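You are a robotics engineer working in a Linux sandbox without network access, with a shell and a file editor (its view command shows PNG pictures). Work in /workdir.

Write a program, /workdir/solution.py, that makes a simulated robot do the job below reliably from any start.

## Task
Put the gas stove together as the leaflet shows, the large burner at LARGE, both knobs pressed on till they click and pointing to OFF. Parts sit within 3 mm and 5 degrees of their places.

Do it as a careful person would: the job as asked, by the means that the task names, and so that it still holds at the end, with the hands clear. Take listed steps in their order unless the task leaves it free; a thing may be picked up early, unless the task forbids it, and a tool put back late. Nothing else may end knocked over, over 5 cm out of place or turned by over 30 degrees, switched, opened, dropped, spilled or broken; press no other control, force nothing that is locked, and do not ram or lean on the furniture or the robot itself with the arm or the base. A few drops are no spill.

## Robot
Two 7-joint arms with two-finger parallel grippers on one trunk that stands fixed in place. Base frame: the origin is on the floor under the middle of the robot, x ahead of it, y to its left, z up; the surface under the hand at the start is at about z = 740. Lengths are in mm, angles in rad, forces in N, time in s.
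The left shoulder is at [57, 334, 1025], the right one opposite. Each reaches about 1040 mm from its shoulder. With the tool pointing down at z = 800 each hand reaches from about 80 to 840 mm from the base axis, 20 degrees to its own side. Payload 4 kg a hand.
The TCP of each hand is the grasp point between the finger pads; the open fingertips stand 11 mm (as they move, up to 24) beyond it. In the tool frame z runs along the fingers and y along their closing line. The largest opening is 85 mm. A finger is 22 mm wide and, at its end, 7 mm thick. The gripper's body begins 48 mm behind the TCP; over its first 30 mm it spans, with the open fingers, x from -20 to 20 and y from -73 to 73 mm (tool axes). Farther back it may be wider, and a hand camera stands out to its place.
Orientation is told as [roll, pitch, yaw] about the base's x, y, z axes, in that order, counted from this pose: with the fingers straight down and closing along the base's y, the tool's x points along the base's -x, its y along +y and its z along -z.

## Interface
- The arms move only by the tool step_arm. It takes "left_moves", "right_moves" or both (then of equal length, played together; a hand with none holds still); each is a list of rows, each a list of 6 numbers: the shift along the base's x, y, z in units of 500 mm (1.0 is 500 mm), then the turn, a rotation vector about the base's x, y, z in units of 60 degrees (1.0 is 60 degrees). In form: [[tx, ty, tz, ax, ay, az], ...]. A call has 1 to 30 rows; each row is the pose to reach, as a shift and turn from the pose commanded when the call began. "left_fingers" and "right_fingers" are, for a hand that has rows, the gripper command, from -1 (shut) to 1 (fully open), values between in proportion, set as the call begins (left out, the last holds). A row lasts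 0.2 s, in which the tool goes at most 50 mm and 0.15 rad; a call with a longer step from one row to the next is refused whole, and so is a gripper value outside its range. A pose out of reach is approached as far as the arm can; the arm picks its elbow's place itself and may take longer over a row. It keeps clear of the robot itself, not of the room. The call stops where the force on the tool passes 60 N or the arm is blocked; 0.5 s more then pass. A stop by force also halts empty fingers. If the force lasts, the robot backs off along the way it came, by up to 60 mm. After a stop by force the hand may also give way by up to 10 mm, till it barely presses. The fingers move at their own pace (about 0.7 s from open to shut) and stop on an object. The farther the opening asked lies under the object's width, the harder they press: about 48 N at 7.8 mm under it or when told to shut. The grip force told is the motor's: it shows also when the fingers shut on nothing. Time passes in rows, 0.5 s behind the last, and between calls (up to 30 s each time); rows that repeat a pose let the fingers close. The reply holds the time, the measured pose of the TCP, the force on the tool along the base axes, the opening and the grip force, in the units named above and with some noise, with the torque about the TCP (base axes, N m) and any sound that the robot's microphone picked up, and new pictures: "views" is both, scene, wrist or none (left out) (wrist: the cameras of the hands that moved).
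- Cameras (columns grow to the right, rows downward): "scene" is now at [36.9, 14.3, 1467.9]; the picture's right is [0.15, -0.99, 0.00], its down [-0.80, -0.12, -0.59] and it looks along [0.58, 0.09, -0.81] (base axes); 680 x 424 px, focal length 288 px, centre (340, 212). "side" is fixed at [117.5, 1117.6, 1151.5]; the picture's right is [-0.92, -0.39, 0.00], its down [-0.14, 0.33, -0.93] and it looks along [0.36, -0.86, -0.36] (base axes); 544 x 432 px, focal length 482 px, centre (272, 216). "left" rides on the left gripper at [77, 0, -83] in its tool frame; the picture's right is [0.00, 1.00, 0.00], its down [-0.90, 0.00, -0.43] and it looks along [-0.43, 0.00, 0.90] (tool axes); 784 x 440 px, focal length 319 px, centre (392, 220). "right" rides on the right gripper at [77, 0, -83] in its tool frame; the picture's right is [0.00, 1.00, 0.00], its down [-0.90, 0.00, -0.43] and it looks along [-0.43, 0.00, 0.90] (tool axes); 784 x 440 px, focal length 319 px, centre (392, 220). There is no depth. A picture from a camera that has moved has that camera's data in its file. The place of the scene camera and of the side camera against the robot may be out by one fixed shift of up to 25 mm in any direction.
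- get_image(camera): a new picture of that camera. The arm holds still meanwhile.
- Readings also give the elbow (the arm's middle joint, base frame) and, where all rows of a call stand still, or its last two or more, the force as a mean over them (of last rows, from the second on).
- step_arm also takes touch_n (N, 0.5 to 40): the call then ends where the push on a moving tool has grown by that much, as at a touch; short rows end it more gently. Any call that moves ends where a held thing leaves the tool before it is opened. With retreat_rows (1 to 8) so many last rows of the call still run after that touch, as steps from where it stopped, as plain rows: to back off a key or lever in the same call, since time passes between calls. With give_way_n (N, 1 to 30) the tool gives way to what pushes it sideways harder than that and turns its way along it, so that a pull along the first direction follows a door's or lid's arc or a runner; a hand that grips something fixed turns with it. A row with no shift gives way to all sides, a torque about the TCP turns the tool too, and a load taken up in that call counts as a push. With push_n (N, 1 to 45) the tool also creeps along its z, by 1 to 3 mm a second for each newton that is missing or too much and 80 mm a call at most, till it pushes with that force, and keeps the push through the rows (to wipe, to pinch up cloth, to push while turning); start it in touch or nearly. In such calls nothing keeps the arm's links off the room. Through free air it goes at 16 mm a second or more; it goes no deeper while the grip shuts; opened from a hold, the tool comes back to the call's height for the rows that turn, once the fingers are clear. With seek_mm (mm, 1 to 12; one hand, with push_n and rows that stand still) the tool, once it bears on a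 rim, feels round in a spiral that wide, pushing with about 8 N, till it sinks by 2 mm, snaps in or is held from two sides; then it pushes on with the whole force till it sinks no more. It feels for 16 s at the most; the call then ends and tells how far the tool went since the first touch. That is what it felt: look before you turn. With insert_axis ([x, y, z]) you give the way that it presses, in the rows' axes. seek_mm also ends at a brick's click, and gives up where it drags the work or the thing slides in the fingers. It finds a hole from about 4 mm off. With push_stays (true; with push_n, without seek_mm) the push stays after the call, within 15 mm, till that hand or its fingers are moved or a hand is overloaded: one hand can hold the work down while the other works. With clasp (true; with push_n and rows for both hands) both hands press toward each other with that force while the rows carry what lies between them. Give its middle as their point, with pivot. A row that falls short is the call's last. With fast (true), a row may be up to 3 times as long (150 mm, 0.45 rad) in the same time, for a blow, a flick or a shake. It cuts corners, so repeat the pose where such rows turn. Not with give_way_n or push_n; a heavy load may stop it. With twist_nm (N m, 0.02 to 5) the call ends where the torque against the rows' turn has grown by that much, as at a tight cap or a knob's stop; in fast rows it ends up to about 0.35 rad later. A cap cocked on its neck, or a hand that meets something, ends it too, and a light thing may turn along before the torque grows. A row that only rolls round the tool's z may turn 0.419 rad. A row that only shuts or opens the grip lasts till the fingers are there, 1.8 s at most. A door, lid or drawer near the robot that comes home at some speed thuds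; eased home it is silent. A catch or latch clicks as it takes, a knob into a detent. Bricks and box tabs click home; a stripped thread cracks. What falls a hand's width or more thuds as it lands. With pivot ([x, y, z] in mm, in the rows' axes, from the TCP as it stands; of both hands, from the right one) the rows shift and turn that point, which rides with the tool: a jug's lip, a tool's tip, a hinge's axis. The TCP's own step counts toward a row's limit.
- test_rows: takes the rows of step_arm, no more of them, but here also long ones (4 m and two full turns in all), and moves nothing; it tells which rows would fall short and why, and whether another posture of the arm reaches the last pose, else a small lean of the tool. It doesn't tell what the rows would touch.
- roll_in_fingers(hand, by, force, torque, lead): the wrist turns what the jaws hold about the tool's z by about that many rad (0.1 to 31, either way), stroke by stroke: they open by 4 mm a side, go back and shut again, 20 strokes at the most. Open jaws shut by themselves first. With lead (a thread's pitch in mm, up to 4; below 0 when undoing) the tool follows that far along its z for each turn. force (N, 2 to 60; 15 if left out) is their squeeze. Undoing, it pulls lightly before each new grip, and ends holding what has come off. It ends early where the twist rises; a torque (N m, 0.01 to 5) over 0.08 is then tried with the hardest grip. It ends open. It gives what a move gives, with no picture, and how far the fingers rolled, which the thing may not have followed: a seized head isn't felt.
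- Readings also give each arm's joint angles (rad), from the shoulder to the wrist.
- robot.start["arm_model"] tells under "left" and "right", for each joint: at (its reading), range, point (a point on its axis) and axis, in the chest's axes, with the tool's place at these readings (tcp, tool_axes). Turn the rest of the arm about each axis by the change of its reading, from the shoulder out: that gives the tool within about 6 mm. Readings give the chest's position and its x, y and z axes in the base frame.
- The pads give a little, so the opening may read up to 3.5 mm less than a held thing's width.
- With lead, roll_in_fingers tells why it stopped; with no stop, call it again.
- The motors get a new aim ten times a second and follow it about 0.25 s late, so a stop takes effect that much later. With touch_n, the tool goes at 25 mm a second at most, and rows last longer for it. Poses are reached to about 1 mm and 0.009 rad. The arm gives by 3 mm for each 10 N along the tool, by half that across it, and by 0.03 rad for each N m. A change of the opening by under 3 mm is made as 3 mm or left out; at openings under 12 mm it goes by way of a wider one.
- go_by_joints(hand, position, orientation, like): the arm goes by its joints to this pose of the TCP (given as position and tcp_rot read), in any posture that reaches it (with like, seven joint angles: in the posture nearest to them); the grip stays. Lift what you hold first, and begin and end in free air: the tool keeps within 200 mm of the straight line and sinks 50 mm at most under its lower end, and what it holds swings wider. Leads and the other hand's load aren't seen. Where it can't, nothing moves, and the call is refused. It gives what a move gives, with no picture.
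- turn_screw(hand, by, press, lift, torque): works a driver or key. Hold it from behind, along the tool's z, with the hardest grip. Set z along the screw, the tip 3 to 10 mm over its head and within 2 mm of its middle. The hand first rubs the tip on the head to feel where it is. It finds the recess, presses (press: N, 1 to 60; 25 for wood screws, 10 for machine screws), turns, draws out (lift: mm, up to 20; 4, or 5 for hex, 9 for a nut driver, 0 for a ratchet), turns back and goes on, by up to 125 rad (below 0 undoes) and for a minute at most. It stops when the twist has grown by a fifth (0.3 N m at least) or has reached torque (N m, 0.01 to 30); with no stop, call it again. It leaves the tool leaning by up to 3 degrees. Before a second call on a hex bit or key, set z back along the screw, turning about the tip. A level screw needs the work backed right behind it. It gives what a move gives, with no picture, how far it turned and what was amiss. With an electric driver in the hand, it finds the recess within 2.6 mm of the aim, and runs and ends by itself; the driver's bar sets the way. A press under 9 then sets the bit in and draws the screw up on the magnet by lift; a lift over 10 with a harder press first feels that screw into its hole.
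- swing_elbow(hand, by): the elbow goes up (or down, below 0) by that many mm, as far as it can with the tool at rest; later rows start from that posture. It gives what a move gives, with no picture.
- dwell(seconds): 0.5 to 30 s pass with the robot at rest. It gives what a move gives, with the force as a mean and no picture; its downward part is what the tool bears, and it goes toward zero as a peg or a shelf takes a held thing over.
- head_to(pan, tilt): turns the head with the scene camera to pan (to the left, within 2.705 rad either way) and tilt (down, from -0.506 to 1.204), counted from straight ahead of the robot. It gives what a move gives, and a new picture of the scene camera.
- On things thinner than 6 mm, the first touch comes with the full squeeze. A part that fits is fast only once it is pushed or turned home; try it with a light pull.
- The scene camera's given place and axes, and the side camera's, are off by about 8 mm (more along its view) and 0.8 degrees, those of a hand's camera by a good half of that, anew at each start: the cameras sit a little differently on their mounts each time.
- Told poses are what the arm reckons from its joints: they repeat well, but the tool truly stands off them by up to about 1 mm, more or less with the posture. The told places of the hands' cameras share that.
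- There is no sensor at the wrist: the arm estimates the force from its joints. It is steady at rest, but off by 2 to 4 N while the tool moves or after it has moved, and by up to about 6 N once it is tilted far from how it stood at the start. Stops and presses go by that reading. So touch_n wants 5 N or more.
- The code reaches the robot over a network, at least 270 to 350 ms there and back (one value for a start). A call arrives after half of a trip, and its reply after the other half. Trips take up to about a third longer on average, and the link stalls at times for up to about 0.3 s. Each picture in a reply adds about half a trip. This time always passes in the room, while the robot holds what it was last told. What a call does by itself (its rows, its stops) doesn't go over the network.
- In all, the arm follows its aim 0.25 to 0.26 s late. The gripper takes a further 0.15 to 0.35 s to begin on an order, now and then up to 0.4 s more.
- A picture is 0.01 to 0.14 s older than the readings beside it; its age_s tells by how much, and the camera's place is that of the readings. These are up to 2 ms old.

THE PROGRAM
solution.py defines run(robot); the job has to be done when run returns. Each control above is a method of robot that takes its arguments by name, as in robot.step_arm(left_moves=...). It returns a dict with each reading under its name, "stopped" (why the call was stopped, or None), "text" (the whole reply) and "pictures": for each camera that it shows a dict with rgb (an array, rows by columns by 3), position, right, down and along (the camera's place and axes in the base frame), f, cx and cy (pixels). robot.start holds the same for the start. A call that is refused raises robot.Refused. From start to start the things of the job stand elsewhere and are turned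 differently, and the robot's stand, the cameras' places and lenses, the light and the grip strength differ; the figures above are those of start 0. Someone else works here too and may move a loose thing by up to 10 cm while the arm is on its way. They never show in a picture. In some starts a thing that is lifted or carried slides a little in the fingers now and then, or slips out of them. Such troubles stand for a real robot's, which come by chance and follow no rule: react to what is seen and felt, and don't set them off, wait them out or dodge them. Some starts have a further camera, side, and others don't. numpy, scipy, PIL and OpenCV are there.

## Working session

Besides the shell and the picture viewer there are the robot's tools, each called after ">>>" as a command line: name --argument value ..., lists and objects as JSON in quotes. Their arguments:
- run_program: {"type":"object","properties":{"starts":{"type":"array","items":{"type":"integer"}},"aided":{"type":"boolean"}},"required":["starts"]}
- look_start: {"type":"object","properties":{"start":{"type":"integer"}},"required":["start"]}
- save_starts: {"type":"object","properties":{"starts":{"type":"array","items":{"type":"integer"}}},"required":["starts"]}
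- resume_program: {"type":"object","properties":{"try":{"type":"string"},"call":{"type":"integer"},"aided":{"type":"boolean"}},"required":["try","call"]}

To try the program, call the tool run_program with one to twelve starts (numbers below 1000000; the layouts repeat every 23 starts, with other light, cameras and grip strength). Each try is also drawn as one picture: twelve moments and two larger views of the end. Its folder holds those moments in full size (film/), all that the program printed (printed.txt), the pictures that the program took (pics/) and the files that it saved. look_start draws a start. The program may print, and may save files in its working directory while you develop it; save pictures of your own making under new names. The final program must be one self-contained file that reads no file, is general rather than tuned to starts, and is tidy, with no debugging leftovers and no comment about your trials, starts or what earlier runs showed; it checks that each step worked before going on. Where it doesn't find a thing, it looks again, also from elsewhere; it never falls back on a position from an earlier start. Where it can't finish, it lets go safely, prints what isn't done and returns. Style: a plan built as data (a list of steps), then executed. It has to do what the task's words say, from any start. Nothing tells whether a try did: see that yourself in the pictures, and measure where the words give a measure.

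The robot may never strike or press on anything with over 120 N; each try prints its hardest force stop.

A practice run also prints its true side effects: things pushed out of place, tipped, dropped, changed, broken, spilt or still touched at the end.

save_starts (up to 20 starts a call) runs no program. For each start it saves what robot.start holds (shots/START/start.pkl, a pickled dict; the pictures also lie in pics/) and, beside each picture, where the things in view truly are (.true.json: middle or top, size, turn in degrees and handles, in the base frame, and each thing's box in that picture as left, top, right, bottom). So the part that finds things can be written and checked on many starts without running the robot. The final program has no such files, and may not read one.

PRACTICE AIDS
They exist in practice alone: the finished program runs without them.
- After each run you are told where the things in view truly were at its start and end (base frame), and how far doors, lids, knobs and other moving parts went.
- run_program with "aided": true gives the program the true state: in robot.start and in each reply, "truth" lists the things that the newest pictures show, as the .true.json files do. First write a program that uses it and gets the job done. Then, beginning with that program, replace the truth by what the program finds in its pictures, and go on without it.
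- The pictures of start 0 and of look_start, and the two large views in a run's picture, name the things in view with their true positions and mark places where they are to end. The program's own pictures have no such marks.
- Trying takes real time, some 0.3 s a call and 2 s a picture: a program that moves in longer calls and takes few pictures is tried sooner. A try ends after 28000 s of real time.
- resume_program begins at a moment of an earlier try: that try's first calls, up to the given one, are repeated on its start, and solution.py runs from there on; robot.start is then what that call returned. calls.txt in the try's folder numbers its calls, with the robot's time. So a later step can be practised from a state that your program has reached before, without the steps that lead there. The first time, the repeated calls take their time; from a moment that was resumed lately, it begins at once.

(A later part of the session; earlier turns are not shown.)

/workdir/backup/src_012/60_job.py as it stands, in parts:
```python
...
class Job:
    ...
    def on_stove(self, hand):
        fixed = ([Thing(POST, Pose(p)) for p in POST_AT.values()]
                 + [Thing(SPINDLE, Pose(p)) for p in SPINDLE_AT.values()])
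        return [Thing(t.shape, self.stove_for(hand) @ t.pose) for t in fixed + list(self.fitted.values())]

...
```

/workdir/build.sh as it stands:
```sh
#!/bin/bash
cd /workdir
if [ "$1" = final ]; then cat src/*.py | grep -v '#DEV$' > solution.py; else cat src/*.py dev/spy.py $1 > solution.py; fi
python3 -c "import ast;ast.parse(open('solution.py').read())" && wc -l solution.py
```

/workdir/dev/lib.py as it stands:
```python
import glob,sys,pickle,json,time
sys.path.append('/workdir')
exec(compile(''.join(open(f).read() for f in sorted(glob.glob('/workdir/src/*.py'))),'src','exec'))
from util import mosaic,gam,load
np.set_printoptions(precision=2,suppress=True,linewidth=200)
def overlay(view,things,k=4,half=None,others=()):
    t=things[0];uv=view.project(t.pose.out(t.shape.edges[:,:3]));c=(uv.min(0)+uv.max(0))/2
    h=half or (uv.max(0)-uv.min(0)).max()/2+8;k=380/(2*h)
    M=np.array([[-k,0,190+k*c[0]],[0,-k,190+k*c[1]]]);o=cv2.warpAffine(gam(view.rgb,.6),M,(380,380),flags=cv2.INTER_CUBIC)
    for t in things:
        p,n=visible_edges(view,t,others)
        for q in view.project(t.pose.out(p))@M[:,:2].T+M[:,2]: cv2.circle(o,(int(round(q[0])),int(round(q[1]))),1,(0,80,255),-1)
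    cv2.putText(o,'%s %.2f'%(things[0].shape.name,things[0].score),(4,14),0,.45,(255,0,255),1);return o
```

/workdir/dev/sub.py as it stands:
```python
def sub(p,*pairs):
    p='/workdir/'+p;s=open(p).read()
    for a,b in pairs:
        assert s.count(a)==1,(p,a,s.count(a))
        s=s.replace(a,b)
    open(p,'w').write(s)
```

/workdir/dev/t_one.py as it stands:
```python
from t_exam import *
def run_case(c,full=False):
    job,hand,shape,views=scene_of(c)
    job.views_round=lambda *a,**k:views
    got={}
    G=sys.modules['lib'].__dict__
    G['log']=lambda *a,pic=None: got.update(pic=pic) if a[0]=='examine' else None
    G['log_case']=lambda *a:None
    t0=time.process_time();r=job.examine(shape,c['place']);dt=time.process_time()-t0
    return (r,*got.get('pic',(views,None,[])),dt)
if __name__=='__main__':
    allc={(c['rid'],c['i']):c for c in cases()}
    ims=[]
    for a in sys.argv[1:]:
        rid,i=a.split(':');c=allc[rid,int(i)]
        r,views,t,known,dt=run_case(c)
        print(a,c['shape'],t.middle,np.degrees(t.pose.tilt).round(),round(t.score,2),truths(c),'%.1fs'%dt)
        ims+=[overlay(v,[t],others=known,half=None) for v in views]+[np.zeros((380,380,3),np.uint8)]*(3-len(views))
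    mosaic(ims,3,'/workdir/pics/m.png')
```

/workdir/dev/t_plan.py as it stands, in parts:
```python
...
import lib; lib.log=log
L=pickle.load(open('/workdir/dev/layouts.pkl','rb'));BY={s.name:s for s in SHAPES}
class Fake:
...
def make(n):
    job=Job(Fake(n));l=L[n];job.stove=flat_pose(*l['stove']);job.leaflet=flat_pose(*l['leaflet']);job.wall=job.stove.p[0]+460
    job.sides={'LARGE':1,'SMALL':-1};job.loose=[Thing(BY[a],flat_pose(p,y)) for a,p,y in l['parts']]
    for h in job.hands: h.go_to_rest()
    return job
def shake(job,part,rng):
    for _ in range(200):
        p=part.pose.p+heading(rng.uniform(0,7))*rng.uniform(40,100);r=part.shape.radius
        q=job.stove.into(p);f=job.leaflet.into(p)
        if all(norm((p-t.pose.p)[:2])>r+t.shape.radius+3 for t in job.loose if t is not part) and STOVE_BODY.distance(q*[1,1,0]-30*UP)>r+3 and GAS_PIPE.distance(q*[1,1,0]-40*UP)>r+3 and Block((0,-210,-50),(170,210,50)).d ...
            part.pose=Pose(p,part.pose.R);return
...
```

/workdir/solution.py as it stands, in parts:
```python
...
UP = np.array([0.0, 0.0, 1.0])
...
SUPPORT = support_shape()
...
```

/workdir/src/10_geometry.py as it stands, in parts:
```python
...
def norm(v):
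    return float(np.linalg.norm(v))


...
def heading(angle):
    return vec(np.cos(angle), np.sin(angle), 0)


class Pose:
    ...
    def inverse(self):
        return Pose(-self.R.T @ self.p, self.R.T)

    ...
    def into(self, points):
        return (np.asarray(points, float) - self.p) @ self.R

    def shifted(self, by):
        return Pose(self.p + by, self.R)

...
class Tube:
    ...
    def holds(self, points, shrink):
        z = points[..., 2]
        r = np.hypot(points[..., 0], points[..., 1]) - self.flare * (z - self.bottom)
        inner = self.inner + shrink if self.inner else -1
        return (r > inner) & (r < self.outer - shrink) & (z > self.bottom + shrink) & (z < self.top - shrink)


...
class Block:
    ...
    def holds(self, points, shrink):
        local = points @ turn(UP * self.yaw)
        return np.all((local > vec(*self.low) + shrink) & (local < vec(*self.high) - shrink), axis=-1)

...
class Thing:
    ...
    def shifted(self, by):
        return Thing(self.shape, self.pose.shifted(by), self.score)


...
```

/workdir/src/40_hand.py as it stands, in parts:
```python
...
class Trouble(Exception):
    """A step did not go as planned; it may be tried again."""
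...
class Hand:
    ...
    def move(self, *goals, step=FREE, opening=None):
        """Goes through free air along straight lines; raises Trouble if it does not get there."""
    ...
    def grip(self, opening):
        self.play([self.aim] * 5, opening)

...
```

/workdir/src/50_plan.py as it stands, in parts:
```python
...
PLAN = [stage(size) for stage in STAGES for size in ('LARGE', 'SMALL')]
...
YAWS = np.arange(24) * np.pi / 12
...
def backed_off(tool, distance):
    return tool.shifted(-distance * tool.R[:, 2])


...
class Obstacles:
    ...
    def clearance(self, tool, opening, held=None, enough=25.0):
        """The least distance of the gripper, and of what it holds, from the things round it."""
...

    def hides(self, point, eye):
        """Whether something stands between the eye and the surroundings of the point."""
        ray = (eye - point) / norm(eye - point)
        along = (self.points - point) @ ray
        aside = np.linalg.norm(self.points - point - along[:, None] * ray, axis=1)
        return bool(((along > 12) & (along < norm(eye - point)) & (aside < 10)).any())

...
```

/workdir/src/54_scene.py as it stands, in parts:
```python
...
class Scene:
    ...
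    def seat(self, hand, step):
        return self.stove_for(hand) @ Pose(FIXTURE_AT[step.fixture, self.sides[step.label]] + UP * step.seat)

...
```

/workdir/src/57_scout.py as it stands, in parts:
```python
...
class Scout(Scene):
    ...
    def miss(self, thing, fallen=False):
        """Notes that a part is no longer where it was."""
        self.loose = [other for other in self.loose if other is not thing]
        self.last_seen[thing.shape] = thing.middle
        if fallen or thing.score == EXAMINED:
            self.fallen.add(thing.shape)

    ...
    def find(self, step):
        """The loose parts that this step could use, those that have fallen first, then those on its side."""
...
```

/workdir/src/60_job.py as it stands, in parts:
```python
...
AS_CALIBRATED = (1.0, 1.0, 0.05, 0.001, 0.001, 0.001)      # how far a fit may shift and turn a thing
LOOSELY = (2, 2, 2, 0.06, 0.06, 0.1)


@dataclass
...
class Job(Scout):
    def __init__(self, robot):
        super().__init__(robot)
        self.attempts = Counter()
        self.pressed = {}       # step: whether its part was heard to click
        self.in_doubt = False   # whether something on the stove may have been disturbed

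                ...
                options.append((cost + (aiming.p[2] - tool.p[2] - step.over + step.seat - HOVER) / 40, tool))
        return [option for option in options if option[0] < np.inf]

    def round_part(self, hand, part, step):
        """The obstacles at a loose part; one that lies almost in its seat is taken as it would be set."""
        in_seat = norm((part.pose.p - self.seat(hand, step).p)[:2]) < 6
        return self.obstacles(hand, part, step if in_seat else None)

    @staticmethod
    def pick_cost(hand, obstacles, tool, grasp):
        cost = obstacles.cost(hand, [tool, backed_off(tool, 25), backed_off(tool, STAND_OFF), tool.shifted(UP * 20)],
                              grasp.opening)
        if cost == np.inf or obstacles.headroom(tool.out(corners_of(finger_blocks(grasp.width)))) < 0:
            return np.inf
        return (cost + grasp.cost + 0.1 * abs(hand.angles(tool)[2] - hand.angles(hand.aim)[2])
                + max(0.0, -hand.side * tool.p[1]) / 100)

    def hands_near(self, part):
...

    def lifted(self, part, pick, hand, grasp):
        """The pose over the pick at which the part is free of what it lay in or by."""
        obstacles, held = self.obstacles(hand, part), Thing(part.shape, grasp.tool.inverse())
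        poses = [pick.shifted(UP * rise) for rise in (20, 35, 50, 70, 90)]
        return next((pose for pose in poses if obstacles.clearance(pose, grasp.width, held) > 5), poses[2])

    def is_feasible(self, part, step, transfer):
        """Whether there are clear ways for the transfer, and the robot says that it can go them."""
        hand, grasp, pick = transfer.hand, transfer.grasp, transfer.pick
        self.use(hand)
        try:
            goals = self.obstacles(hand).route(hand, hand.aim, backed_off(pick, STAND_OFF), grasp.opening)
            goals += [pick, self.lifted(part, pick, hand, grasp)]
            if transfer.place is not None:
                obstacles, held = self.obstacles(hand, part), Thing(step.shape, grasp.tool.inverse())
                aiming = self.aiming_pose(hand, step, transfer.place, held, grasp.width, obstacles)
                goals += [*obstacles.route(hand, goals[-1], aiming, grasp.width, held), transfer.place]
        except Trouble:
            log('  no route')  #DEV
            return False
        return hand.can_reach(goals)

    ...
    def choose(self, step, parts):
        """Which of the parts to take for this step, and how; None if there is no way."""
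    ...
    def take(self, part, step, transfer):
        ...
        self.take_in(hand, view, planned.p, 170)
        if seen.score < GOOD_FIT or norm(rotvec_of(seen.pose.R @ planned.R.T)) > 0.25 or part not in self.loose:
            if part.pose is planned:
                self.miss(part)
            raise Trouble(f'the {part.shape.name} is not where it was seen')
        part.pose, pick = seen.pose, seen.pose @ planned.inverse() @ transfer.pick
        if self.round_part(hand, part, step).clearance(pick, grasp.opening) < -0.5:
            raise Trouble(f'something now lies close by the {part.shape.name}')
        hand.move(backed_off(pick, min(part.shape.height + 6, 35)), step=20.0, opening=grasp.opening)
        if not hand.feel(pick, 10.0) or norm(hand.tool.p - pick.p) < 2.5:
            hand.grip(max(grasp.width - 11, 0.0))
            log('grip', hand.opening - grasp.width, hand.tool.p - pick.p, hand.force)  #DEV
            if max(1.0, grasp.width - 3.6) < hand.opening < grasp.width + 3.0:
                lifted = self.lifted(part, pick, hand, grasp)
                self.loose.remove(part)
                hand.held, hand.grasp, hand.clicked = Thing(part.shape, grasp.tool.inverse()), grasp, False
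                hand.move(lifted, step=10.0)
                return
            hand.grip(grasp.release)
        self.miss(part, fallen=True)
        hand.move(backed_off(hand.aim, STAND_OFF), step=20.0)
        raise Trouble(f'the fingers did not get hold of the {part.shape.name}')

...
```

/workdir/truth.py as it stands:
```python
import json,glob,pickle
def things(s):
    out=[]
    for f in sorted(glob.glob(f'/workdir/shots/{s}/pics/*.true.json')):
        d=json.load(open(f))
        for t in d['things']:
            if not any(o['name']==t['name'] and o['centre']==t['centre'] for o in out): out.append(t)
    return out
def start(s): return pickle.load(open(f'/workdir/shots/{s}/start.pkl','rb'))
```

```bash
cd /workdir; cat > /tmp/e.py <<'E'
import sys; sys.path.insert(0,'/workdir/dev')
from sub import sub
sub('src/50_plan.py',
("""    def hides(self, point, eye):
""",'''    def scrapes(self, part, slide):
        """How many points the part would strike if it were slid aside by that much and then lifted."""
        near = self.points[np.abs(self.points - part.middle)[:, :2].max(1) < part.shape.radius + 50]
        near = near[~part.shape.holds(part.pose.into(near), -2.5)]
        way = np.vstack([np.linspace(0, 1, 8)[:, None] * slide + UP, slide + np.arange(3, 90, 3)[:, None] * UP])
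        return int(part.shape.holds(part.pose.into(near - way[:, None]), -1.5).any(0).sum())

    def hides(self, point, eye):
'''))
sub('src/60_job.py',
("""LOOSELY = (2, 2, 2, 0.06, 0.06, 0.1)
""","""LOOSELY = (2, 2, 2, 0.06, 0.06, 0.1)
SLIDES = [np.zeros(3)] + [length * heading(yaw) for length in (8, 16, 28) for yaw in YAWS[::3]]
"""),
("""        self.pressed = {}       # step""","""        self.failed_picks = []  # tool poses at which the fingers did not get hold
        self.pressed = {}       # step"""),
("""    @staticmethod
    def pick_cost(hand, obstacles, tool, grasp):""","""    def pick_cost(self, hand, obstacles, tool, grasp):"""),
("""        return (cost + grasp.cost + 0.1""","""        cost += 10 * sum(norm(tool.p - pick.p) < 20 and norm(tool.R - pick.R) < 0.6 for pick in self.failed_picks)
        return (cost + grasp.cost + 0.1"""),
('''    def lifted(self, part, pick, hand, grasp):
        """The pose over the pick at which the part is free of what it lay in or by."""
        obstacles, held = self.obstacles(hand, part), Thing(part.shape, grasp.tool.inverse())
        poses = [pick.shifted(UP * rise) for rise in (20, 35, 50, 70, 90)]
        return next((pose for pose in poses if obstacles.clearance(pose, grasp.width, held) > 5), poses[2])
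''','''    def way_out(self, part, step, hand, grasp, pick):
        """Poses from the pick on that take the part free of what it lay in, by or under."""
        close, way = self.round_part(hand, part, step), []
        if close.scrapes(part, SLIDES[0]):
            slides = [slide for slide in SLIDES[1:] if close.clearance(pick.shifted(slide), grasp.width) > 0.5]
            slide = min(SLIDES[:1] + slides, key=partial(close.scrapes, part))
            if close.scrapes(part, slide) > 1 and any(
                    thing.shape is SUPPORT and thing is not part and norm(thing.middle - part.middle) < 100
                    for thing in self.loose + self.on_stove(hand)):
                raise Trouble(f'the {part.shape.name} lies under a pan support')
            pick = pick.shifted(slide + UP)
            way.append(pick)
        obstacles, held = self.obstacles(hand, part), Thing(part.shape, grasp.tool.inverse())
        rise = next((rise for rise in (20, 35, 50, 70, 90)
                     if obstacles.clearance(pick.shifted(UP * rise), grasp.width, held) > 5), 50)
        if any(close.clearance(pick.shifted(UP * z), grasp.width) < 0 for z in range(10, rise, 10)):
            raise Trouble(f'the fingers would catch on the way up with the {part.shape.name}')
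        return [*way, pick.shifted(UP * rise)]
'''),
("goals += [pick, self.lifted(part, pick, hand, grasp)]","goals += [pick, *self.way_out(part, step, hand, grasp, pick)]"),
("""        hand.move(backed_off(pick, min(part.shape.height + 6, 35))""","""        way_out = self.way_out(part, step, hand, grasp, pick)
        hand.move(backed_off(pick, min(part.shape.height + 6, 35))"""),
("""                lifted = self.lifted(part, pick, hand, grasp)
""",""),
("hand.move(lifted, step=10.0)","hand.move(*way_out, step=10.0)"),
("""            hand.grip(grasp.release)
        self.miss(part, fallen=True)
""","""            hand.grip(grasp.release)
        self.failed_picks.append(pick)
        self.miss(part, fallen=True)
"""))
E
python3 /tmp/e.py; cat dev/t_plan.py | head -60; cat /tmp/bench.txt
```

```text
from lib import *
from truth import start
import builtins
LOG=[]
def log(*a,**k): LOG.append(a)
import lib; lib.log=log
L=pickle.load(open('/workdir/dev/layouts.pkl','rb'));BY={s.name:s for s in SHAPES}
class Fake:
    Refused=ValueError
    def __init__(s,n): s.start=start(n)
    def test_rows(s,**k): return {'text':''}
def jump(self,*goals,**k): self.aim=self.tool=goals[-1]
Hand.move=jump;Hand.go_to_rest=lambda self:jump(self,self.rest)
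def make(n):
    job=Job(Fake(n));l=L[n];job.stove=flat_pose(*l['stove']);job.leaflet=flat_pose(*l['leaflet']);job.wall=job.stove.p[0]+460
    job.sides={'LARGE':1,'SMALL':-1};job.loose=[Thing(BY[a],flat_pose(p,y)) for a,p,y in l['parts']]
    for h in job.hands: h.go_to_rest()
    return job
def shake(job,part,rng):
    for _ in range(200):
        p=part.pose.p+heading(rng.uniform(0,7))*rng.uniform(40,100);r=part.shape.radius
        q=job.stove.into(p);f=job.leaflet.into(p)
        if all(norm((p-t.pose.p)[:2])>r+t.shape.radius+3 for t in job.loose if t is not part) and STOVE_BODY.distance(q*[1,1,0]-30*UP)>r+3 and GAS_PIPE.distance(q*[1,1,0]-40*UP)>r+3 and Block((0,-210,-50),(170,210,50)).distance(f)>r+3 and job.stove.p[0]-245+r<p[0]<job.wall-r and abs(p[1]-job.stove.p[1])<740:
            part.pose=Pose(p,part.pose.R);return
if __name__=='__main__':
    seed=int(sys.argv[2]) if len(sys.argv)>2 else 0
    for n in eval(sys.argv[1]):
        job=make(n);o=[];t0=time.time();rng=np.random.default_rng(seed*100+n)
        for i,step in enumerate(PLAN):
            part=job.find(step)[0];keep=list(job.loose)
            if seed: shake(job,part,rng)
            try:
                part,t=job.choose(step);o.append('%s%s%.0f'%('' if t.place else 'MOVE',t.hand.name[0],t.cost));t.hand.move(backed_off(t.place or t.pick,60))
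            except Trouble as e:
                o.append('[%s %s lf%s st%s]'%(part.shape.name,part.pose.p[:2].round(),job.leaflet.into(part.pose.p)[:2].round(),job.stove.into(part.pose.p)[:2].round()))
            job.loose=[p for p in keep if p is not part];job.fitted[step]=Thing(step.shape,job.stove.inverse()@job.seat(job.hands[0],step))
        print(n,' '.join(o),'%.0fs'%(time.time()-t0),flush=True)
127
```

```bash
cd /workdir; cat /tmp/bench.txt; pgrep -af t_bench | head -3; grep -n "way_out\|failed_picks\|scrapes" src/*.py | cut -c1-160
```

```text
127
right pose: 67 lowest scores [np.float64(0.49), np.float64(0.52), 0.58, np.float64(0.67), np.float64(0.72), 0.73, np.float64(0.75), 0.75]
('13.4', 1, 'drip tray', '?', 0.95, -1, -1, 4)
('14.4', 1, 'large flame ring', '?', 0.96, -1, -1, 2)
('15.10', 3, 'small burner cup', '?', 0.36, 262.4, 99, 2)
('16.12', 1, 'large burner cup', '?', 0.84, -1, -1, 2)
('16.14', 1, 'small burner lid', '?', np.float64(0.86), -1, -1, 6)
('16.15', 1, 'large flame ring', '?', 0.96, -1, -1, 2)
('16.15', 3, 'small flame ring', '?', np.float64(0.95), -1, -1, 3)
('16.15', 5, 'knob ring', '?', 0.91, -1, -1, 1)
('16.17', 1, 'large flame ring', '?', 0.96, -1, -1, 1)
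('16.17', 3, 'large flame ring', '?', 0.96, -1, -1, 1)
('16.18', 1, 'large burner lid', '?', 0.92, -1, -1, 2)
('16.18', 3, 'small burner lid', '?', 0.82, -1, -1, 1)
('16.21', 1, 'drip tray', '?', np.float64(0.93), -1, -1, 7)
('16.21', 3, 'knob', '?', 0.77, -1, -1, 4)
('16.21', 5, 'knob', '?', 0.78, -1, -1, 4)
('16.21', 7, 'knob', '?', 0.82, -1, -1, 4)
('17.17', 7, 'large burner lid', '?', np.float64(0.89), -1, -1, 6)
('17.17', 11, 'large burner lid', '?', 0.8, -1, -1, 2)
('17.17', 13, 'large burner lid', '?', np.float64(0.36), -1, -1, 2)
('17.17', 15, 'large burner lid', '?', 0.81, -1, -1, 2)
('17.17', 17, 'large burner lid', '?', 0.83, -1, -1, 2)
('17.17', 19, 'large burner lid', '?', 0.85, -1, -1, 2)
('17.8', 23, 'centre burner', 'pos', np.float64(0.89), 3.8, 0, 3)
src/50_plan.py:192:    def scrapes(self, part, slide):
src/60_job.py:29:        self.failed_picks = []  # tool poses at which the fingers did not get hold
src/60_job.py:72:        cost += 10 * sum(norm(tool.p - pick.p) < 20 and norm(tool.R - pick.R) < 0.6 for pick in self.failed_picks)
src/60_job.py:108:    def way_out(self, part, step, hand, grasp, pick):
src/60_job.py:111:        if close.scrapes(part, SLIDES[0]):
src/60_job.py:113:            slide = min(SLIDES[:1] + slides, key=partial(close.scrapes, part))
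src/60_job.py:114:            if close.scrapes(part, slide) > 1 and any(
src/60_job.py:133:            goals += [pick, *self.way_out(part, step, hand, grasp, pick)]
src/60_job.py:203:        way_out = self.way_out(part, step, hand, grasp, pick)
src/60_job.py:211:                hand.move(*way_out, step=10.0)
src/60_job.py:214:        self.failed_picks.append(pick)
```

```bash
cd /workdir; python3 dev/t_one.py 17.8:23; grep -n -A8 "examine centre burner" runs/017_start8/log.txt | cut -c1-170 | head -14
cat > /tmp/b.py <<'E'
import sys; sys.path.insert(0,'/workdir/dev')
from t_plan import *
seed=int(sys.argv[2])
for n in eval(sys.argv[1]):
    job=make(n);o=[];t0=time.time();rng=np.random.default_rng(seed*100+n)
    for i,step in enumerate(PLAN):
        parts=job.find(step);part=parts[0];keep=list(job.loose)
        if seed: shake(job,part,rng)
        ch=job.choose(step,parts)
        if ch:
            part,t=ch;w=job.way_out(part,step,t.hand,t.grasp,t.pick)
            o.append('%s%s%.0f%s'%('' if t.place else 'MOVE',t.hand.name[0],t.cost,'' if len(w)==1 else '~%.0f'%norm(w[0].p-t.pick.p)));t.hand.move(backed_off(t.place or t.pick,60))
        else: o.append('[%s]'%part.shape.name)
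        job.loose=[p for p in keep if p is not part];job.fitted[step]=Thing(step.shape,job.stove.inverse()@job.seat(job.hands[0],step))
    print(n,' '.join(o),'%.0fs'%(time.time()-t0),flush=True)
E
export OMP_NUM_THREADS=1 OPENBLAS_NUM_THREADS=1; python3 /tmp/b.py "range(0,23,2)" 0 > /tmp/p0.txt & python3 /tmp/b.py "range(1,23,2)" 3 > /tmp/p1.txt; wait; cat /tmp/p0.txt /tmp/p1.txt
```

```text
17.8:23 centre burner [497.55 130.17 826.31] 0.0 0.89 [(498.0, 131.0, 830.0, 0)] 4.4s
251:[364 934s] examine centre burner [494.41 131.44 810.03] [497.55 130.17 826.31] tilt 0.26 0.89
252-[364 934s]    truth [(498.0, 131.0, 830.0, 0)]
253-[365 934s] transfer left centre burner cost 5.1 [497.37 128.04 848.77] [-0.   -0.14  1.48] -> [-0.   -0.14  1.6 ]
254-[365 934s] travel left [([497., 120., 908.])] [-0.   -0.14  1.48]
255-[367 948s] before grasp [0.28 1.51 0.21] -0.00 0.83
256-[370 954s] grip -0.80 [ 0.15 -0.05 -0.08] [-0.1  0.4  0.1]
257-[371 956s] travel left [([487., 129., 908.])] [-0.   -0.14  1.6 ]
258-[373 958s] held level [-0.32 -0.13 -0.49] 0.95 free [-0.24 -0.17 -0.7 ] [ 0.24 -0.18 -0.01] 0.97
259-[373 958s] guide large burner cup [-0.12 -0.3  -0.  ] [ -0.19  -0.59 -18.99] 0.85
0 l0 r0 l0 r1 l0 r7 r1 l0 l0 r0 l0 r0 l1 r5 l3 [knob] 16s
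2 l0 r0 l0 r1 l1 r0 r1 l0 l0 r0 l0 r0 l1 r1 l2 [knob] 15s
4 l0 r0 l1 r0 l7 r0 r0 l1 l0 r3 l0 r0 l1 r5 l0 [knob] 12s
6 l0 r0 l1 r0 l0 r3 r0 l0 l1 r1 l0 r0 l1 r1 l0 [knob] 12s
8 l0 r0 l0 r0 l0 r0 r0 l1 l0 r3 l0 r0 l1 r1 l3 [knob] 13s
10 l0 r0 l0 r1 l1 r0 r1 l1 l0 r0 l0 r0~1 l7 r1 l2 [knob] 14s
12 l0 r0 l0 r1 l4 r0 r1 l0 l0 r0 l0 r0 l1 r2 l4 [knob] 13s
14 l0 r0 l0 r0 l0 r0 r0 l0 l3 r0 l0 r0 l2 r4 l1 [knob] 13s
16 l0 r0 l1 r0 l0 r3 r0 l0 l0 r1 l0 r0 l1 r3 l2 [knob] 12s
18 l0 r1 l0 r0 l0 r1 r1 l0 l1 r0 l0 r0 l0 r2 l1 [knob] 12s
20 l0 r0 l0 r0 l7 r1 r0 l0 l1 r0 l0 r0 l5 r1 l1 [knob] 13s
22 l0 r0 l0 r0 l2 r0 r1 l0 l0 r0 l0 r0 l2 r1 l1 [knob] 13s
1 l0 r0 l0 r0 l1 r0 r0 l1 l0 r0 l0 r0 l1 r1 l1 [knob] 16s
3 l1 r0 l0 r0 l1 r9 r0 l1 l1 r0 l0 r0 l1 r2 l5 [knob] 15s
5 l0 r0 l0 r1 l1 r0 r0 l1 l0 r2 l0 r0 l1 r1 l2 [knob] 13s
7 l0 r0 l1 r0 l0 r5 r1 l1 l0 r0 l0 r0 l1 r1 l1 [knob] 14s
9 l0 r0 l2 r1 l6 r0 r1 l0 l0 r0 l0 r0 l1 r1 l2 [knob] 15s
11 l0 r0 l0 r0 l1 r1 r1 l1 l0 r0 l0 r0 l1 r1 l1 [knob] 14s
13 l0 r0 l0 r1 l0 r0 r0 l0 l0 r1 l0 r0 l1 r1 l2 [knob] 14s
15 l0 r0 l2 r0 l1 r1 r1 l0 l3 r0 l0 r0 l1 r4 l1 [knob] 13s
17 l0 r0 l1 r0 l1 r0 r0 l0 l1 r1 l0 r0 l3 r3 l1 [knob] 12s
19 l0 r0 l0 r1 l0 r3 r1 l0 l0 r1 l0 r0 l1 r1 l1 [knob] 13s
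21 l0 r0 l0 r0 l4 MOVEr25 r0 l0 l2 r0 l0 r0 l2 r1 l1 [knob] 16s
```

```bash
cd /workdir; (cat dev/inject.py; echo "_DROP_CHANCE, _TUMBLE = 0.5, 0.1") > /tmp/inj.py; ./build.sh /tmp/inj.py; cp -r src backup/src_018
```

```text
2466 solution.py
```

>>> run_program --starts '[8,11,13,17,19,2,5,9]' --aided true

```text
start 8: the program ran to its end; ended at 1656 s after 681 calls; force stops 0; side effects: none; picture: runs/018_start8/film.png
truly, at the start (base frame, mm): gas stove middle [475.0, -57.0, 785.0], turned -88.0 degrees; drip tray middle [441.0, 382.0, 747.0], turned -83.0 degrees; large burner cup middle [437.0, 542.0, 757.0], turned -31.0 degrees; large flame ring middle [605.0, -594.0, 747.0], turned 29.0 degrees; centre burner middle [720.0, 174.0, 757.0], turned 75.0 degrees; pan support middle [637.0, 355.0, 773.0], turned -97.0 degrees; large burner lid middle [676.0, 512.0, 745.0], turned -166.0 degrees; knob ring middle [802.0, 326.0, 744.0], turned 168.0 degrees; drip tray middle [371.0, -503.0, 747.0], turned -78.0 degrees; small burner cup middle [448.0, -654.0, 757.0], turned -67.0 degrees; small flame ring middle [538.0, 554.0, 747.0], turned -120.0 degrees; centre burner middle [706.0, -321.0, 757.0], turned 82.0 degrees; pan support middle [567.0, -428.0, 773.0], turned -93.0 degrees; small burner lid middle [841.0, -586.0, 745.0], turned 42.0 degrees; knob ring middle [749.0, -394.0, 744.0], turned 79.0 degrees; stove knob middle [815.0, 434.0, 754.0], turned 102.0 degrees
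truly, at the end (base frame, mm): gas stove middle [475.0, -57.0, 785.0], turned -88.0 degrees; drip tray middle [488.0, 78.0, 817.0], turned -77.0 degrees; large burner cup middle [488.0, 79.0, 830.0], turned -19.0 degrees; large flame ring middle [489.0, 78.0, 839.0], turned 35.0 degrees; centre burner middle [488.0, 78.0, 849.0], turned 77.0 degrees; pan support middle [488.0, 78.0, 843.0], turned -88.0 degrees; large burner lid middle [489.0, 78.0, 846.0], turned -164.0 degrees; knob ring middle [348.0, -1.0, 814.0], turned 166.0 degrees; drip tray middle [496.0, -191.0, 817.0], turned -75.0 degrees; small burner cup middle [497.0, -191.0, 830.0], turned -65.0 degrees; small flame ring middle [498.0, -190.0, 839.0], turned -91.0 degrees; centre burner middle [497.0, -190.0, 849.0], turned -51.0 degrees; pan support middle [497.0, -192.0, 843.0], turned 2.0 degrees; small burner lid middle [497.0, -190.0, 846.0], turned 45.0 degrees; knob ring middle [351.0, -121.0, 814.0], turned 132.0 degrees; stove knob middle [348.0, -1.0, 832.0], turned -89.0 degrees
At the drip tray at LARGE: the drip tray slipped out of the fingers.
At the drip tray at SMALL: the drip tray slipped out of the fingers.
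At the large burner cup at LARGE: the large burner cup slipped out of the fingers.
At the centre burner at SMALL: the centre burner slipped out of the fingers.
At the centre burner at SMALL: the centre burner slipped out of the fingers.
At the large flame ring at LARGE: the large flame ring slipped out of the fingers.
At the small flame ring at SMALL: the small flame ring slipped out of the fingers.
At the pan support at SMALL: the pan support slipped out of the fingers.
At the knob ring at LARGE: the knob ring slipped out of the fingers.
At the knob ring at SMALL: the knob ring slipped out of the fingers.
The stove is put together.

start 11: the program ran to its end; ended at 1390 s after 565 calls; force stops 0; side effects: none; picture: runs/018_start11/film.png
truly, at the start (base frame, mm): gas stove middle [467.0, 18.0, 785.0], turned -90.0 degrees; drip tray middle [315.0, 413.0, 747.0], turned -92.0 degrees; large burner cup middle [419.0, 605.0, 757.0], turned 32.0 degrees; large flame ring middle [247.0, -539.0, 747.0], turned -102.0 degrees; centre burner middle [859.0, 304.0, 757.0], turned 56.0 degrees; pan support middle [533.0, 408.0, 773.0], turned -95.0 degrees; large burner lid middle [648.0, 571.0, 745.0], turned 104.0 degrees; knob ring middle [700.0, 303.0, 744.0], turned 59.0 degrees; drip tray middle [344.0, -375.0, 747.0], turned -90.0 degrees; small burner cup middle [367.0, -547.0, 757.0], turned 147.0 degrees; small flame ring middle [799.0, 445.0, 747.0], turned 66.0 degrees; centre burner middle [735.0, -335.0, 757.0], turned -14.0 degrees; pan support middle [558.0, -395.0, 773.0], turned -71.0 degrees; small burner lid middle [463.0, -623.0, 745.0], turned -131.0 degrees; knob ring middle [586.0, -570.0, 744.0], turned 159.0 degrees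; stove knob middle [728.0, 374.0, 754.0], turned -89.0 degrees
truly, at the end (base frame, mm): gas stove middle [467.0, 18.0, 785.0], turned -90.0 degrees; drip tray middle [484.0, 153.0, 817.0], turned -91.0 degrees; large burner cup middle [484.0, 153.0, 830.0], turned 33.0 degrees; large flame ring middle [484.0, 153.0, 839.0], turned -102.0 degrees; centre burner middle [484.0, 153.0, 849.0], turned 55.0 degrees; pan support middle [484.0, 152.0, 843.0], turned -90.0 degrees; large burner lid middle [484.0, 153.0, 846.0], turned 103.0 degrees; knob ring middle [341.0, 77.0, 814.0], turned -120.0 degrees; drip tray middle [485.0, -117.0, 817.0], turned -87.0 degrees; small burner cup middle [486.0, -118.0, 830.0], turned 147.0 degrees; small flame ring middle [486.0, -118.0, 839.0], turned 66.0 degrees; centre burner middle [486.0, -118.0, 849.0], turned -174.0 degrees; pan support middle [486.0, -116.0, 843.0], turned -90.0 degrees; small burner lid middle [487.0, -118.0, 846.0], turned -131.0 degrees; knob ring middle [341.0, -42.0, 814.0], turned 159.0 degrees; stove knob middle [341.0, 77.0, 832.0], turned -90.0 degrees
At the drip tray at SMALL: the drip tray slipped out of the fingers.
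At the centre burner at SMALL: the centre burner slipped out of the fingers.
At the large burner lid at LARGE: the large burner lid slipped out of the fingers.
At the pan support at LARGE: the pan support slipped out of the fingers.
At the knob ring at LARGE: the knob ring slipped out of the fingers.
At the knob at LARGE: the knob slipped out of the fingers.
The stove is put together.

start 13: the program ran to its end; ended at 1283 s after 527 calls; force stops 0; side effects: none; picture: runs/018_start13/film.png
truly, at the start (base frame, mm): gas stove middle [462.0, 50.0, 785.0], turned -90.0 degrees; drip tray middle [325.0, 406.0, 747.0], turned 87.0 degrees; large burner cup middle [345.0, 647.0, 757.0], turned 35.0 degrees; large flame ring middle [598.0, -540.0, 747.0], turned 67.0 degrees; centre burner middle [691.0, 336.0, 757.0], turned 175.0 degrees; pan support middle [524.0, 421.0, 773.0], turned -86.0 degrees; large burner lid middle [613.0, 604.0, 745.0], turned -107.0 degrees; knob ring middle [488.0, 580.0, 744.0], turned 105.0 degrees; drip tray middle [324.0, -313.0, 747.0], turned -91.0 degrees; small burner cup middle [281.0, -496.0, 757.0], turned 44.0 degrees; small flame ring middle [499.0, 669.0, 747.0], turned 177.0 degrees; centre burner middle [551.0, -260.0, 757.0], turned 115.0 degrees; pan support middle [530.0, -381.0, 773.0], turned 90.0 degrees; small burner lid middle [394.0, -444.0, 745.0], turned 109.0 degrees; knob ring middle [734.0, -238.0, 744.0], turned 111.0 degrees; stove knob middle [696.0, 461.0, 754.0], turned 115.0 degrees
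truly, at the end (base frame, mm): gas stove middle [462.0, 50.0, 785.0], turned -90.0 degrees; drip tray middle [480.0, 185.0, 817.0], turned 88.0 degrees; large burner cup middle [481.0, 186.0, 830.0], turned 35.0 degrees; large flame ring middle [480.0, 186.0, 839.0], turned 166.0 degrees; centre burner middle [481.0, 186.0, 849.0], turned -96.0 degrees; pan support middle [480.0, 184.0, 843.0], turned -90.0 degrees; large burner lid middle [481.0, 186.0, 846.0], turned -108.0 degrees; knob ring middle [337.0, 111.0, 814.0], turned 105.0 degrees; drip tray middle [480.0, -84.0, 817.0], turned -132.0 degrees; small burner cup middle [479.0, -85.0, 830.0], turned 45.0 degrees; small flame ring middle [480.0, -85.0, 839.0], turned 177.0 degrees; centre burner middle [480.0, -85.0, 849.0], turned 116.0 degrees; pan support middle [480.0, -84.0, 843.0], turned 90.0 degrees; small burner lid middle [480.0, -85.0, 846.0], turned 110.0 degrees; knob ring middle [336.0, -10.0, 814.0], turned 17.0 degrees; stove knob middle [337.0, 110.0, 832.0], turned -90.0 degrees
At the centre burner at LARGE: the centre burner slipped out of the fingers.
At the large flame ring at LARGE: the large flame ring slipped out of the fingers.
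At the pan support at LARGE: the pan support slipped out of the fingers.
At the pan support at SMALL: the pan support slipped out of the fingers.
At the knob ring at SMALL: the knob ring slipped out of the fingers.
The stove is put together.

start 17: the program ran to its end; ended at 2130 s after 834 calls; force stops 0; side effects: stove bezel large on the floor; picture: runs/018_start17/film.png
truly, at the start (base frame, mm): gas stove middle [462.0, 0.0, 785.0], turned -90.0 degrees; drip tray middle [322.0, 378.0, 747.0], turned -106.0 degrees; large burner cup middle [296.0, 584.0, 757.0], turned -119.0 degrees; large flame ring middle [446.0, -569.0, 747.0], turned -32.0 degrees; centre burner middle [745.0, 284.0, 757.0], turned -16.0 degrees; pan support middle [533.0, 364.0, 773.0], turned -94.0 degrees; large burner lid middle [692.0, 600.0, 745.0], turned 7.0 degrees; knob ring middle [845.0, 306.0, 744.0], turned 70.0 degrees; drip tray middle [318.0, -364.0, 747.0], turned -174.0 degrees; small burner cup middle [630.0, -606.0, 757.0], turned 45.0 degrees; small flame ring middle [478.0, 542.0, 747.0], turned 38.0 degrees; centre burner middle [723.0, -429.0, 757.0], turned 167.0 degrees; pan support middle [529.0, -379.0, 773.0], turned -73.0 degrees; small burner lid middle [329.0, -628.0, 745.0], turned 135.0 degrees; knob ring middle [787.0, -380.0, 744.0], turned -160.0 degrees; stove knob middle [579.0, 521.0, 754.0], turned -122.0 degrees
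truly, at the end (base frame, mm): gas stove middle [463.0, 0.0, 785.0], turned -90.0 degrees; drip tray middle [480.0, 135.0, 817.0], turned -106.0 degrees; large burner cup middle [480.0, 136.0, 830.0], turned -119.0 degrees; large flame ring middle [481.0, 136.0, 839.0], turned -27.0 degrees; centre burner middle [480.0, 135.0, 849.0], turned -16.0 degrees; pan support middle [479.0, 135.0, 843.0], turned -90.0 degrees; large burner lid middle [480.0, 136.0, 846.0], turned 34.0 degrees; knob ring middle [176.0, 241.0, 4.0], turned -76.0 degrees; drip tray middle [480.0, -135.0, 817.0], turned -170.0 degrees; small burner cup middle [480.0, -136.0, 830.0], turned 40.0 degrees; small flame ring middle [480.0, -136.0, 839.0], turned 30.0 degrees; centre burner middle [480.0, -135.0, 849.0], turned 167.0 degrees; pan support middle [480.0, -135.0, 843.0], turned -90.0 degrees; small burner lid middle [480.0, -135.0, 846.0], turned 135.0 degrees; knob ring middle [337.0, 60.0, 814.0], turned -160.0 degrees; stove knob middle [579.0, 521.0, 754.0], turned -122.0 degrees
At the drip tray at LARGE: the drip tray slipped out of the fingers.
At the small burner cup at SMALL: the small burner cup slipped out of the fingers.
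At the large flame ring at LARGE: the large flame ring slipped out of the fingers.
At the large flame ring at LARGE: the large flame ring slipped out of the fingers.
At the small flame ring at SMALL: the small flame ring slipped out of the fingers.
At the large burner lid at LARGE: the large burner lid slipped out of the fingers.
At the large burner lid at LARGE: the fingers did not get hold of the large burner lid.
At the large burner lid at LARGE: the large burner lid slipped out of the fingers.
At the pan support at LARGE: the pan support slipped out of the fingers.
At the pan support at LARGE: the pan support slipped out of the fingers.
At the pan support at SMALL: the pan support slipped out of the fingers.
At the knob ring at LARGE: the knob ring slipped out of the fingers.
At the knob ring at LARGE: the knob ring slipped out of the fingers.
Stopped: no knob ring was found.
Not done: the knob ring at SMALL, the knob at LARGE, the knob at SMALL.

start 19: the program ran to its end; ended at 1234 s after 510 calls; force stops 0; side effects: none; picture: runs/018_start19/film.png
truly, at the start (base frame, mm): gas stove middle [469.0, 55.0, 785.0], turned -91.0 degrees; drip tray middle [374.0, 419.0, 747.0], turned -99.0 degrees; large burner cup middle [416.0, 601.0, 757.0], turned 93.0 degrees; large flame ring middle [483.0, -503.0, 747.0], turned 110.0 degrees; centre burner middle [700.0, 392.0, 757.0], turned -146.0 degrees; pan support middle [577.0, 427.0, 773.0], turned -95.0 degrees; large burner lid middle [778.0, 328.0, 745.0], turned 79.0 degrees; knob ring middle [505.0, 647.0, 744.0], turned -120.0 degrees; drip tray middle [385.0, -320.0, 747.0], turned -98.0 degrees; small burner cup middle [576.0, -478.0, 757.0], turned 102.0 degrees;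 small flame ring middle [674.0, 590.0, 747.0], turned 104.0 degrees; centre burner middle [750.0, -252.0, 757.0], turned -25.0 degrees; pan support middle [606.0, -330.0, 773.0], turned -93.0 degrees; small burner lid middle [372.0, -518.0, 745.0], turned 29.0 degrees; knob ring middle [658.0, -587.0, 744.0], turned -139.0 degrees; stove knob middle [815.0, 537.0, 754.0], turned -76.0 degrees
truly, at the end (base frame, mm): gas stove middle [469.0, 55.0, 785.0], turned -91.0 degrees; drip tray middle [488.0, 190.0, 817.0], turned -108.0 degrees; large burner cup middle [488.0, 191.0, 830.0], turned 92.0 degrees; large flame ring middle [488.0, 191.0, 839.0], turned 109.0 degrees; centre burner middle [488.0, 191.0, 849.0], turned -147.0 degrees; pan support middle [489.0, 189.0, 843.0], turned 179.0 degrees; large burner lid middle [488.0, 190.0, 846.0], turned 76.0 degrees; knob ring middle [344.0, 116.0, 814.0], turned -121.0 degrees; drip tray middle [485.0, -80.0, 817.0], turned -98.0 degrees; small burner cup middle [484.0, -79.0, 830.0], turned 102.0 degrees; small flame ring middle [485.0, -80.0, 839.0], turned 103.0 degrees; centre burner middle [485.0, -79.0, 849.0], turned -25.0 degrees; pan support middle [486.0, -79.0, 843.0], turned -90.0 degrees; small burner lid middle [485.0, -80.0, 846.0], turned 36.0 degrees; knob ring middle [342.0, -4.0, 814.0], turned -116.0 degrees; stove knob middle [344.0, 117.0, 832.0], turned -90.0 degrees
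At the drip tray at LARGE: the drip tray slipped out of the fingers.
At the drip tray at SMALL: the drip tray is not where it was seen.
At the drip tray at SMALL: the drip tray slipped out of the fingers.
At the small burner lid at SMALL: the small burner lid slipped out of the fingers.
At the pan support at LARGE: the pan support slipped out of the fingers.
At the knob ring at LARGE: the knob ring slipped out of the fingers.
At the knob ring at SMALL: the knob ring slipped out of the fingers.
At the knob at LARGE: the knob slipped out of the fingers.
The stove is put together.

start 2: the program ran to its end; ended at 1209 s after 430 calls; force stops 0; side effects: none; picture: runs/018_start2/film.png
truly, at the start (base frame, mm): gas stove middle [498.0, 94.0, 785.0], turned -89.0 degrees; drip tray middle [328.0, 486.0, 747.0], turned -88.0 degrees; large burner cup middle [521.0, 626.0, 757.0], turned -23.0 degrees; large flame ring middle [421.0, -428.0, 747.0], turned 53.0 degrees; centre burner middle [781.0, 432.0, 757.0], turned -126.0 degrees; pan support middle [531.0, 467.0, 773.0], turned -88.0 degrees; large burner lid middle [622.0, 621.0, 745.0], turned 0.0 degrees; knob ring middle [428.0, 616.0, 744.0], turned 36.0 degrees; drip tray middle [332.0, -278.0, 747.0], turned -93.0 degrees; small burner cup middle [330.0, -530.0, 757.0], turned -10.0 degrees; small flame ring middle [673.0, 434.0, 747.0], turned -137.0 degrees; centre burner middle [707.0, -223.0, 757.0], turned 30.0 degrees; pan support middle [545.0, -278.0, 773.0], turned -90.0 degrees; small burner lid middle [577.0, -443.0, 745.0], turned 102.0 degrees; knob ring middle [714.0, -304.0, 744.0], turned -112.0 degrees; stove knob middle [740.0, 621.0, 754.0], turned -135.0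 degrees
truly, at the end (base frame, mm): gas stove middle [498.0, 94.0, 785.0], turned -89.0 degrees; drip tray middle [513.0, 229.0, 817.0], turned -82.0 degrees; large burner cup middle [512.0, 229.0, 830.0], turned -21.0 degrees; large flame ring middle [512.0, 230.0, 839.0], turned 38.0 degrees; centre burner middle [512.0, 229.0, 849.0], turned -125.0 degrees; pan support middle [488.0, 565.0, 778.0], turned 97.0 degrees; large burner lid middle [512.0, 229.0, 846.0], turned 2.0 degrees; knob ring middle [416.0, 620.0, 744.0], turned 38.0 degrees; drip tray middle [520.0, -41.0, 817.0], turned -77.0 degrees; small burner cup middle [520.0, -40.0, 830.0], turned 12.0 degrees; small flame ring middle [520.0, -41.0, 839.0], turned -136.0 degrees; centre burner middle [520.0, -41.0, 849.0], turned 32.0 degrees; pan support middle [512.0, 229.0, 843.0], turned 2.0 degrees; small burner lid middle [520.0, -41.0, 846.0], turned 115.0 degrees; knob ring middle [714.0, -304.0, 744.0], turned -112.0 degrees; stove knob middle [740.0, 621.0, 754.0], turned -135.0 degrees
At the drip tray at LARGE: the drip tray slipped out of the fingers.
At the drip tray at SMALL: the drip tray slipped out of the fingers.
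At the small burner cup at SMALL: the small burner cup slipped out of the fingers.
At the large flame ring at LARGE: the large flame ring slipped out of the fingers.
At the small burner lid at SMALL: the small burner lid slipped out of the fingers.
At the pan support at LARGE: the pan support slipped out of the fingers.
At the pan support at SMALL: no hand can take the pan support where it was seen.
At the pan support at SMALL: no hand can take the pan support where it was seen.
At the pan support at SMALL: no hand can take the pan support where it was seen.
At the pan support at SMALL: no hand can take the pan support where it was seen.
At the pan support at SMALL: no hand can take the pan support where it was seen.
At the pan support at SMALL: no hand can take the pan support where it was seen.
Stopped: too many attempts: the pan support at SMALL.
Not done: the pan support at SMALL, the knob ring at LARGE, the knob ring at SMALL, the knob at LARGE, the knob at SMALL.

start 5: the program ran to its end; ended at 1389 s after 577 calls; force stops 0; side effects: none; picture: runs/018_start5/film.png
truly, at the start (base frame, mm): gas stove middle [494.0, 15.0, 785.0], turned -90.0 degrees; drip tray middle [338.0, 405.0, 747.0], turned -93.0 degrees; large burner cup middle [478.0, 629.0, 757.0], turned -85.0 degrees; large flame ring middle [471.0, -595.0, 747.0], turned 74.0 degrees; centre burner middle [754.0, 362.0, 757.0], turned 50.0 degrees; pan support middle [574.0, 380.0, 773.0], turned -85.0 degrees; large burner lid middle [600.0, 565.0, 745.0], turned 9.0 degrees; knob ring middle [397.0, 576.0, 744.0], turned -169.0 degrees; drip tray middle [342.0, -450.0, 747.0], turned 92.0 degrees; small burner cup middle [328.0, -599.0, 757.0], turned -173.0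 degrees; small flame ring middle [261.0, 557.0, 747.0], turned -140.0 degrees; centre burner middle [587.0, -292.0, 757.0], turned -35.0 degrees; pan support middle [526.0, -412.0, 773.0], turned -88.0 degrees; small burner lid middle [772.0, -499.0, 745.0], turned -103.0 degrees; knob ring middle [753.0, -380.0, 744.0], turned 177.0 degrees; stove knob middle [772.0, 507.0, 754.0], turned 154.0 degrees
truly, at the end (base frame, mm): gas stove middle [494.0, 15.0, 785.0], turned -90.0 degrees; drip tray middle [512.0, 149.0, 817.0], turned -96.0 degrees; large burner cup middle [512.0, 150.0, 830.0], turned -86.0 degrees; large flame ring middle [513.0, 150.0, 839.0], turned 85.0 degrees; centre burner middle [513.0, 150.0, 849.0], turned 56.0 degrees; pan support middle [511.0, 148.0, 843.0], turned -90.0 degrees; large burner lid middle [513.0, 150.0, 846.0], turned 104.0 degrees; knob ring middle [368.0, 74.0, 814.0], turned -160.0 degrees; drip tray middle [513.0, -120.0, 817.0], turned 94.0 degrees; small burner cup middle [512.0, -120.0, 830.0], turned -173.0 degrees; small flame ring middle [512.0, -121.0, 839.0], turned -146.0 degrees; centre burner middle [512.0, -120.0, 849.0], turned -35.0 degrees; pan support middle [513.0, -120.0, 843.0], turned -90.0 degrees; small burner lid middle [513.0, -120.0, 846.0], turned -103.0 degrees; knob ring middle [368.0, -46.0, 814.0], turned 177.0 degrees; stove knob middle [369.0, 74.0, 832.0], turned -90.0 degrees
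At the drip tray at LARGE: the drip tray slipped out of the fingers.
At the centre burner at LARGE: the centre burner slipped out of the fingers.
At the large flame ring at LARGE: the large flame ring slipped out of the fingers.
Moving the pan support to get at the large flame ring.
At the large flame ring at LARGE: the pan support is not where it was seen.
At the small flame ring at SMALL: the small flame ring slipped out of the fingers.
At the large burner lid at LARGE: the large burner lid slipped out of the fingers.
Moving the pan support to get at the large burner lid.
At the knob ring at LARGE: the knob ring slipped out of the fingers.
At the knob at LARGE: the knob slipped out of the fingers.
The stove is put together.

start 9: the program ran to its end; ended at 791 s after 315 calls; force stops 0; side effects: none; picture: runs/018_start9/film.png
truly, at the start (base frame, mm): gas stove middle [447.0, -44.0, 785.0], turned -94.0 degrees; drip tray middle [393.0, 338.0, 747.0], turned -83.0 degrees; large burner cup middle [267.0, 480.0, 757.0], turned 83.0 degrees; large flame ring middle [619.0, -677.0, 747.0], turned 158.0 degrees; centre burner middle [664.0, 221.0, 757.0], turned 88.0 degrees; pan support middle [621.0, 344.0, 773.0], turned 83.0 degrees; large burner lid middle [688.0, 515.0, 745.0], turned -105.0 degrees; knob ring middle [517.0, 503.0, 744.0], turned 58.0 degrees; drip tray middle [341.0, -428.0, 747.0], turned -73.0 degrees; small burner cup middle [306.0, -579.0, 757.0], turned 104.0 degrees; small flame ring middle [354.0, 474.0, 747.0], turned -92.0 degrees; centre burner middle [611.0, -369.0, 757.0], turned 125.0 degrees; pan support middle [539.0, -486.0, 773.0], turned -90.0 degrees; small burner lid middle [400.0, -676.0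, 745.0], turned 111.0 degrees; knob ring middle [728.0, -429.0, 744.0], turned 54.0 degrees; stove knob middle [795.0, 260.0, 754.0], turned 128.0 degrees
truly, at the end (base frame, mm): gas stove middle [447.0, -44.0, 785.0], turned -94.0 degrees; drip tray middle [474.0, 90.0, 817.0], turned -83.0 degrees; large burner cup middle [474.0, 90.0, 830.0], turned 90.0 degrees; large flame ring middle [619.0, -677.0, 747.0], turned 158.0 degrees; centre burner middle [612.0, 167.0, 753.0], turned -28.0 degrees; pan support middle [621.0, 344.0, 773.0], turned 83.0 degrees; large burner lid middle [688.0, 515.0, 745.0], turned -105.0 degrees; knob ring middle [517.0, 503.0, 744.0], turned 58.0 degrees; drip tray middle [456.0, -180.0, 817.0], turned -52.0 degrees; small burner cup middle [456.0, -180.0, 830.0], turned 102.0 degrees; small flame ring middle [354.0, 474.0, 747.0], turned -92.0 degrees; centre burner middle [474.0, 90.0, 849.0], turned 121.0 degrees; pan support middle [539.0, -486.0, 773.0], turned -90.0 degrees; small burner lid middle [400.0, -676.0, 745.0], turned 111.0 degrees; knob ring middle [728.0, -429.0, 744.0], turned 54.0 degrees; stove knob middle [795.0, 260.0, 754.0], turned 128.0 degrees
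At the drip tray at LARGE: the drip tray slipped out of the fingers.
At the drip tray at SMALL: the drip tray slipped out of the fingers.
At the large burner cup at LARGE: the large burner cup slipped out of the fingers.
At the small burner cup at SMALL: the small burner cup slipped out of the fingers.
At the centre burner at LARGE: the centre burner slipped out of the fingers.
At the centre burner at SMALL: no hand can take the centre burner where it was seen.
At the centre burner at SMALL: no hand can take the centre burner where it was seen.
At the centre burner at SMALL: no hand can take the centre burner where it was seen.
At the centre burner at SMALL: no hand can take the centre burner where it was seen.
At the centre burner at SMALL: no hand can take the centre burner where it was seen.
At the centre burner at SMALL: no hand can take the centre burner where it was seen.
Stopped: too many attempts: the centre burner at SMALL.
Not done: the centre burner at SMALL, the large flame ring at LARGE, the small flame ring at SMALL, the large burner lid at LARGE, the small burner lid at SMALL, the pan support at LARGE, the pan support at SMALL, the knob ring at LARGE, the knob ring at SMALL, the knob at LARGE, the knob at SMALL.
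```

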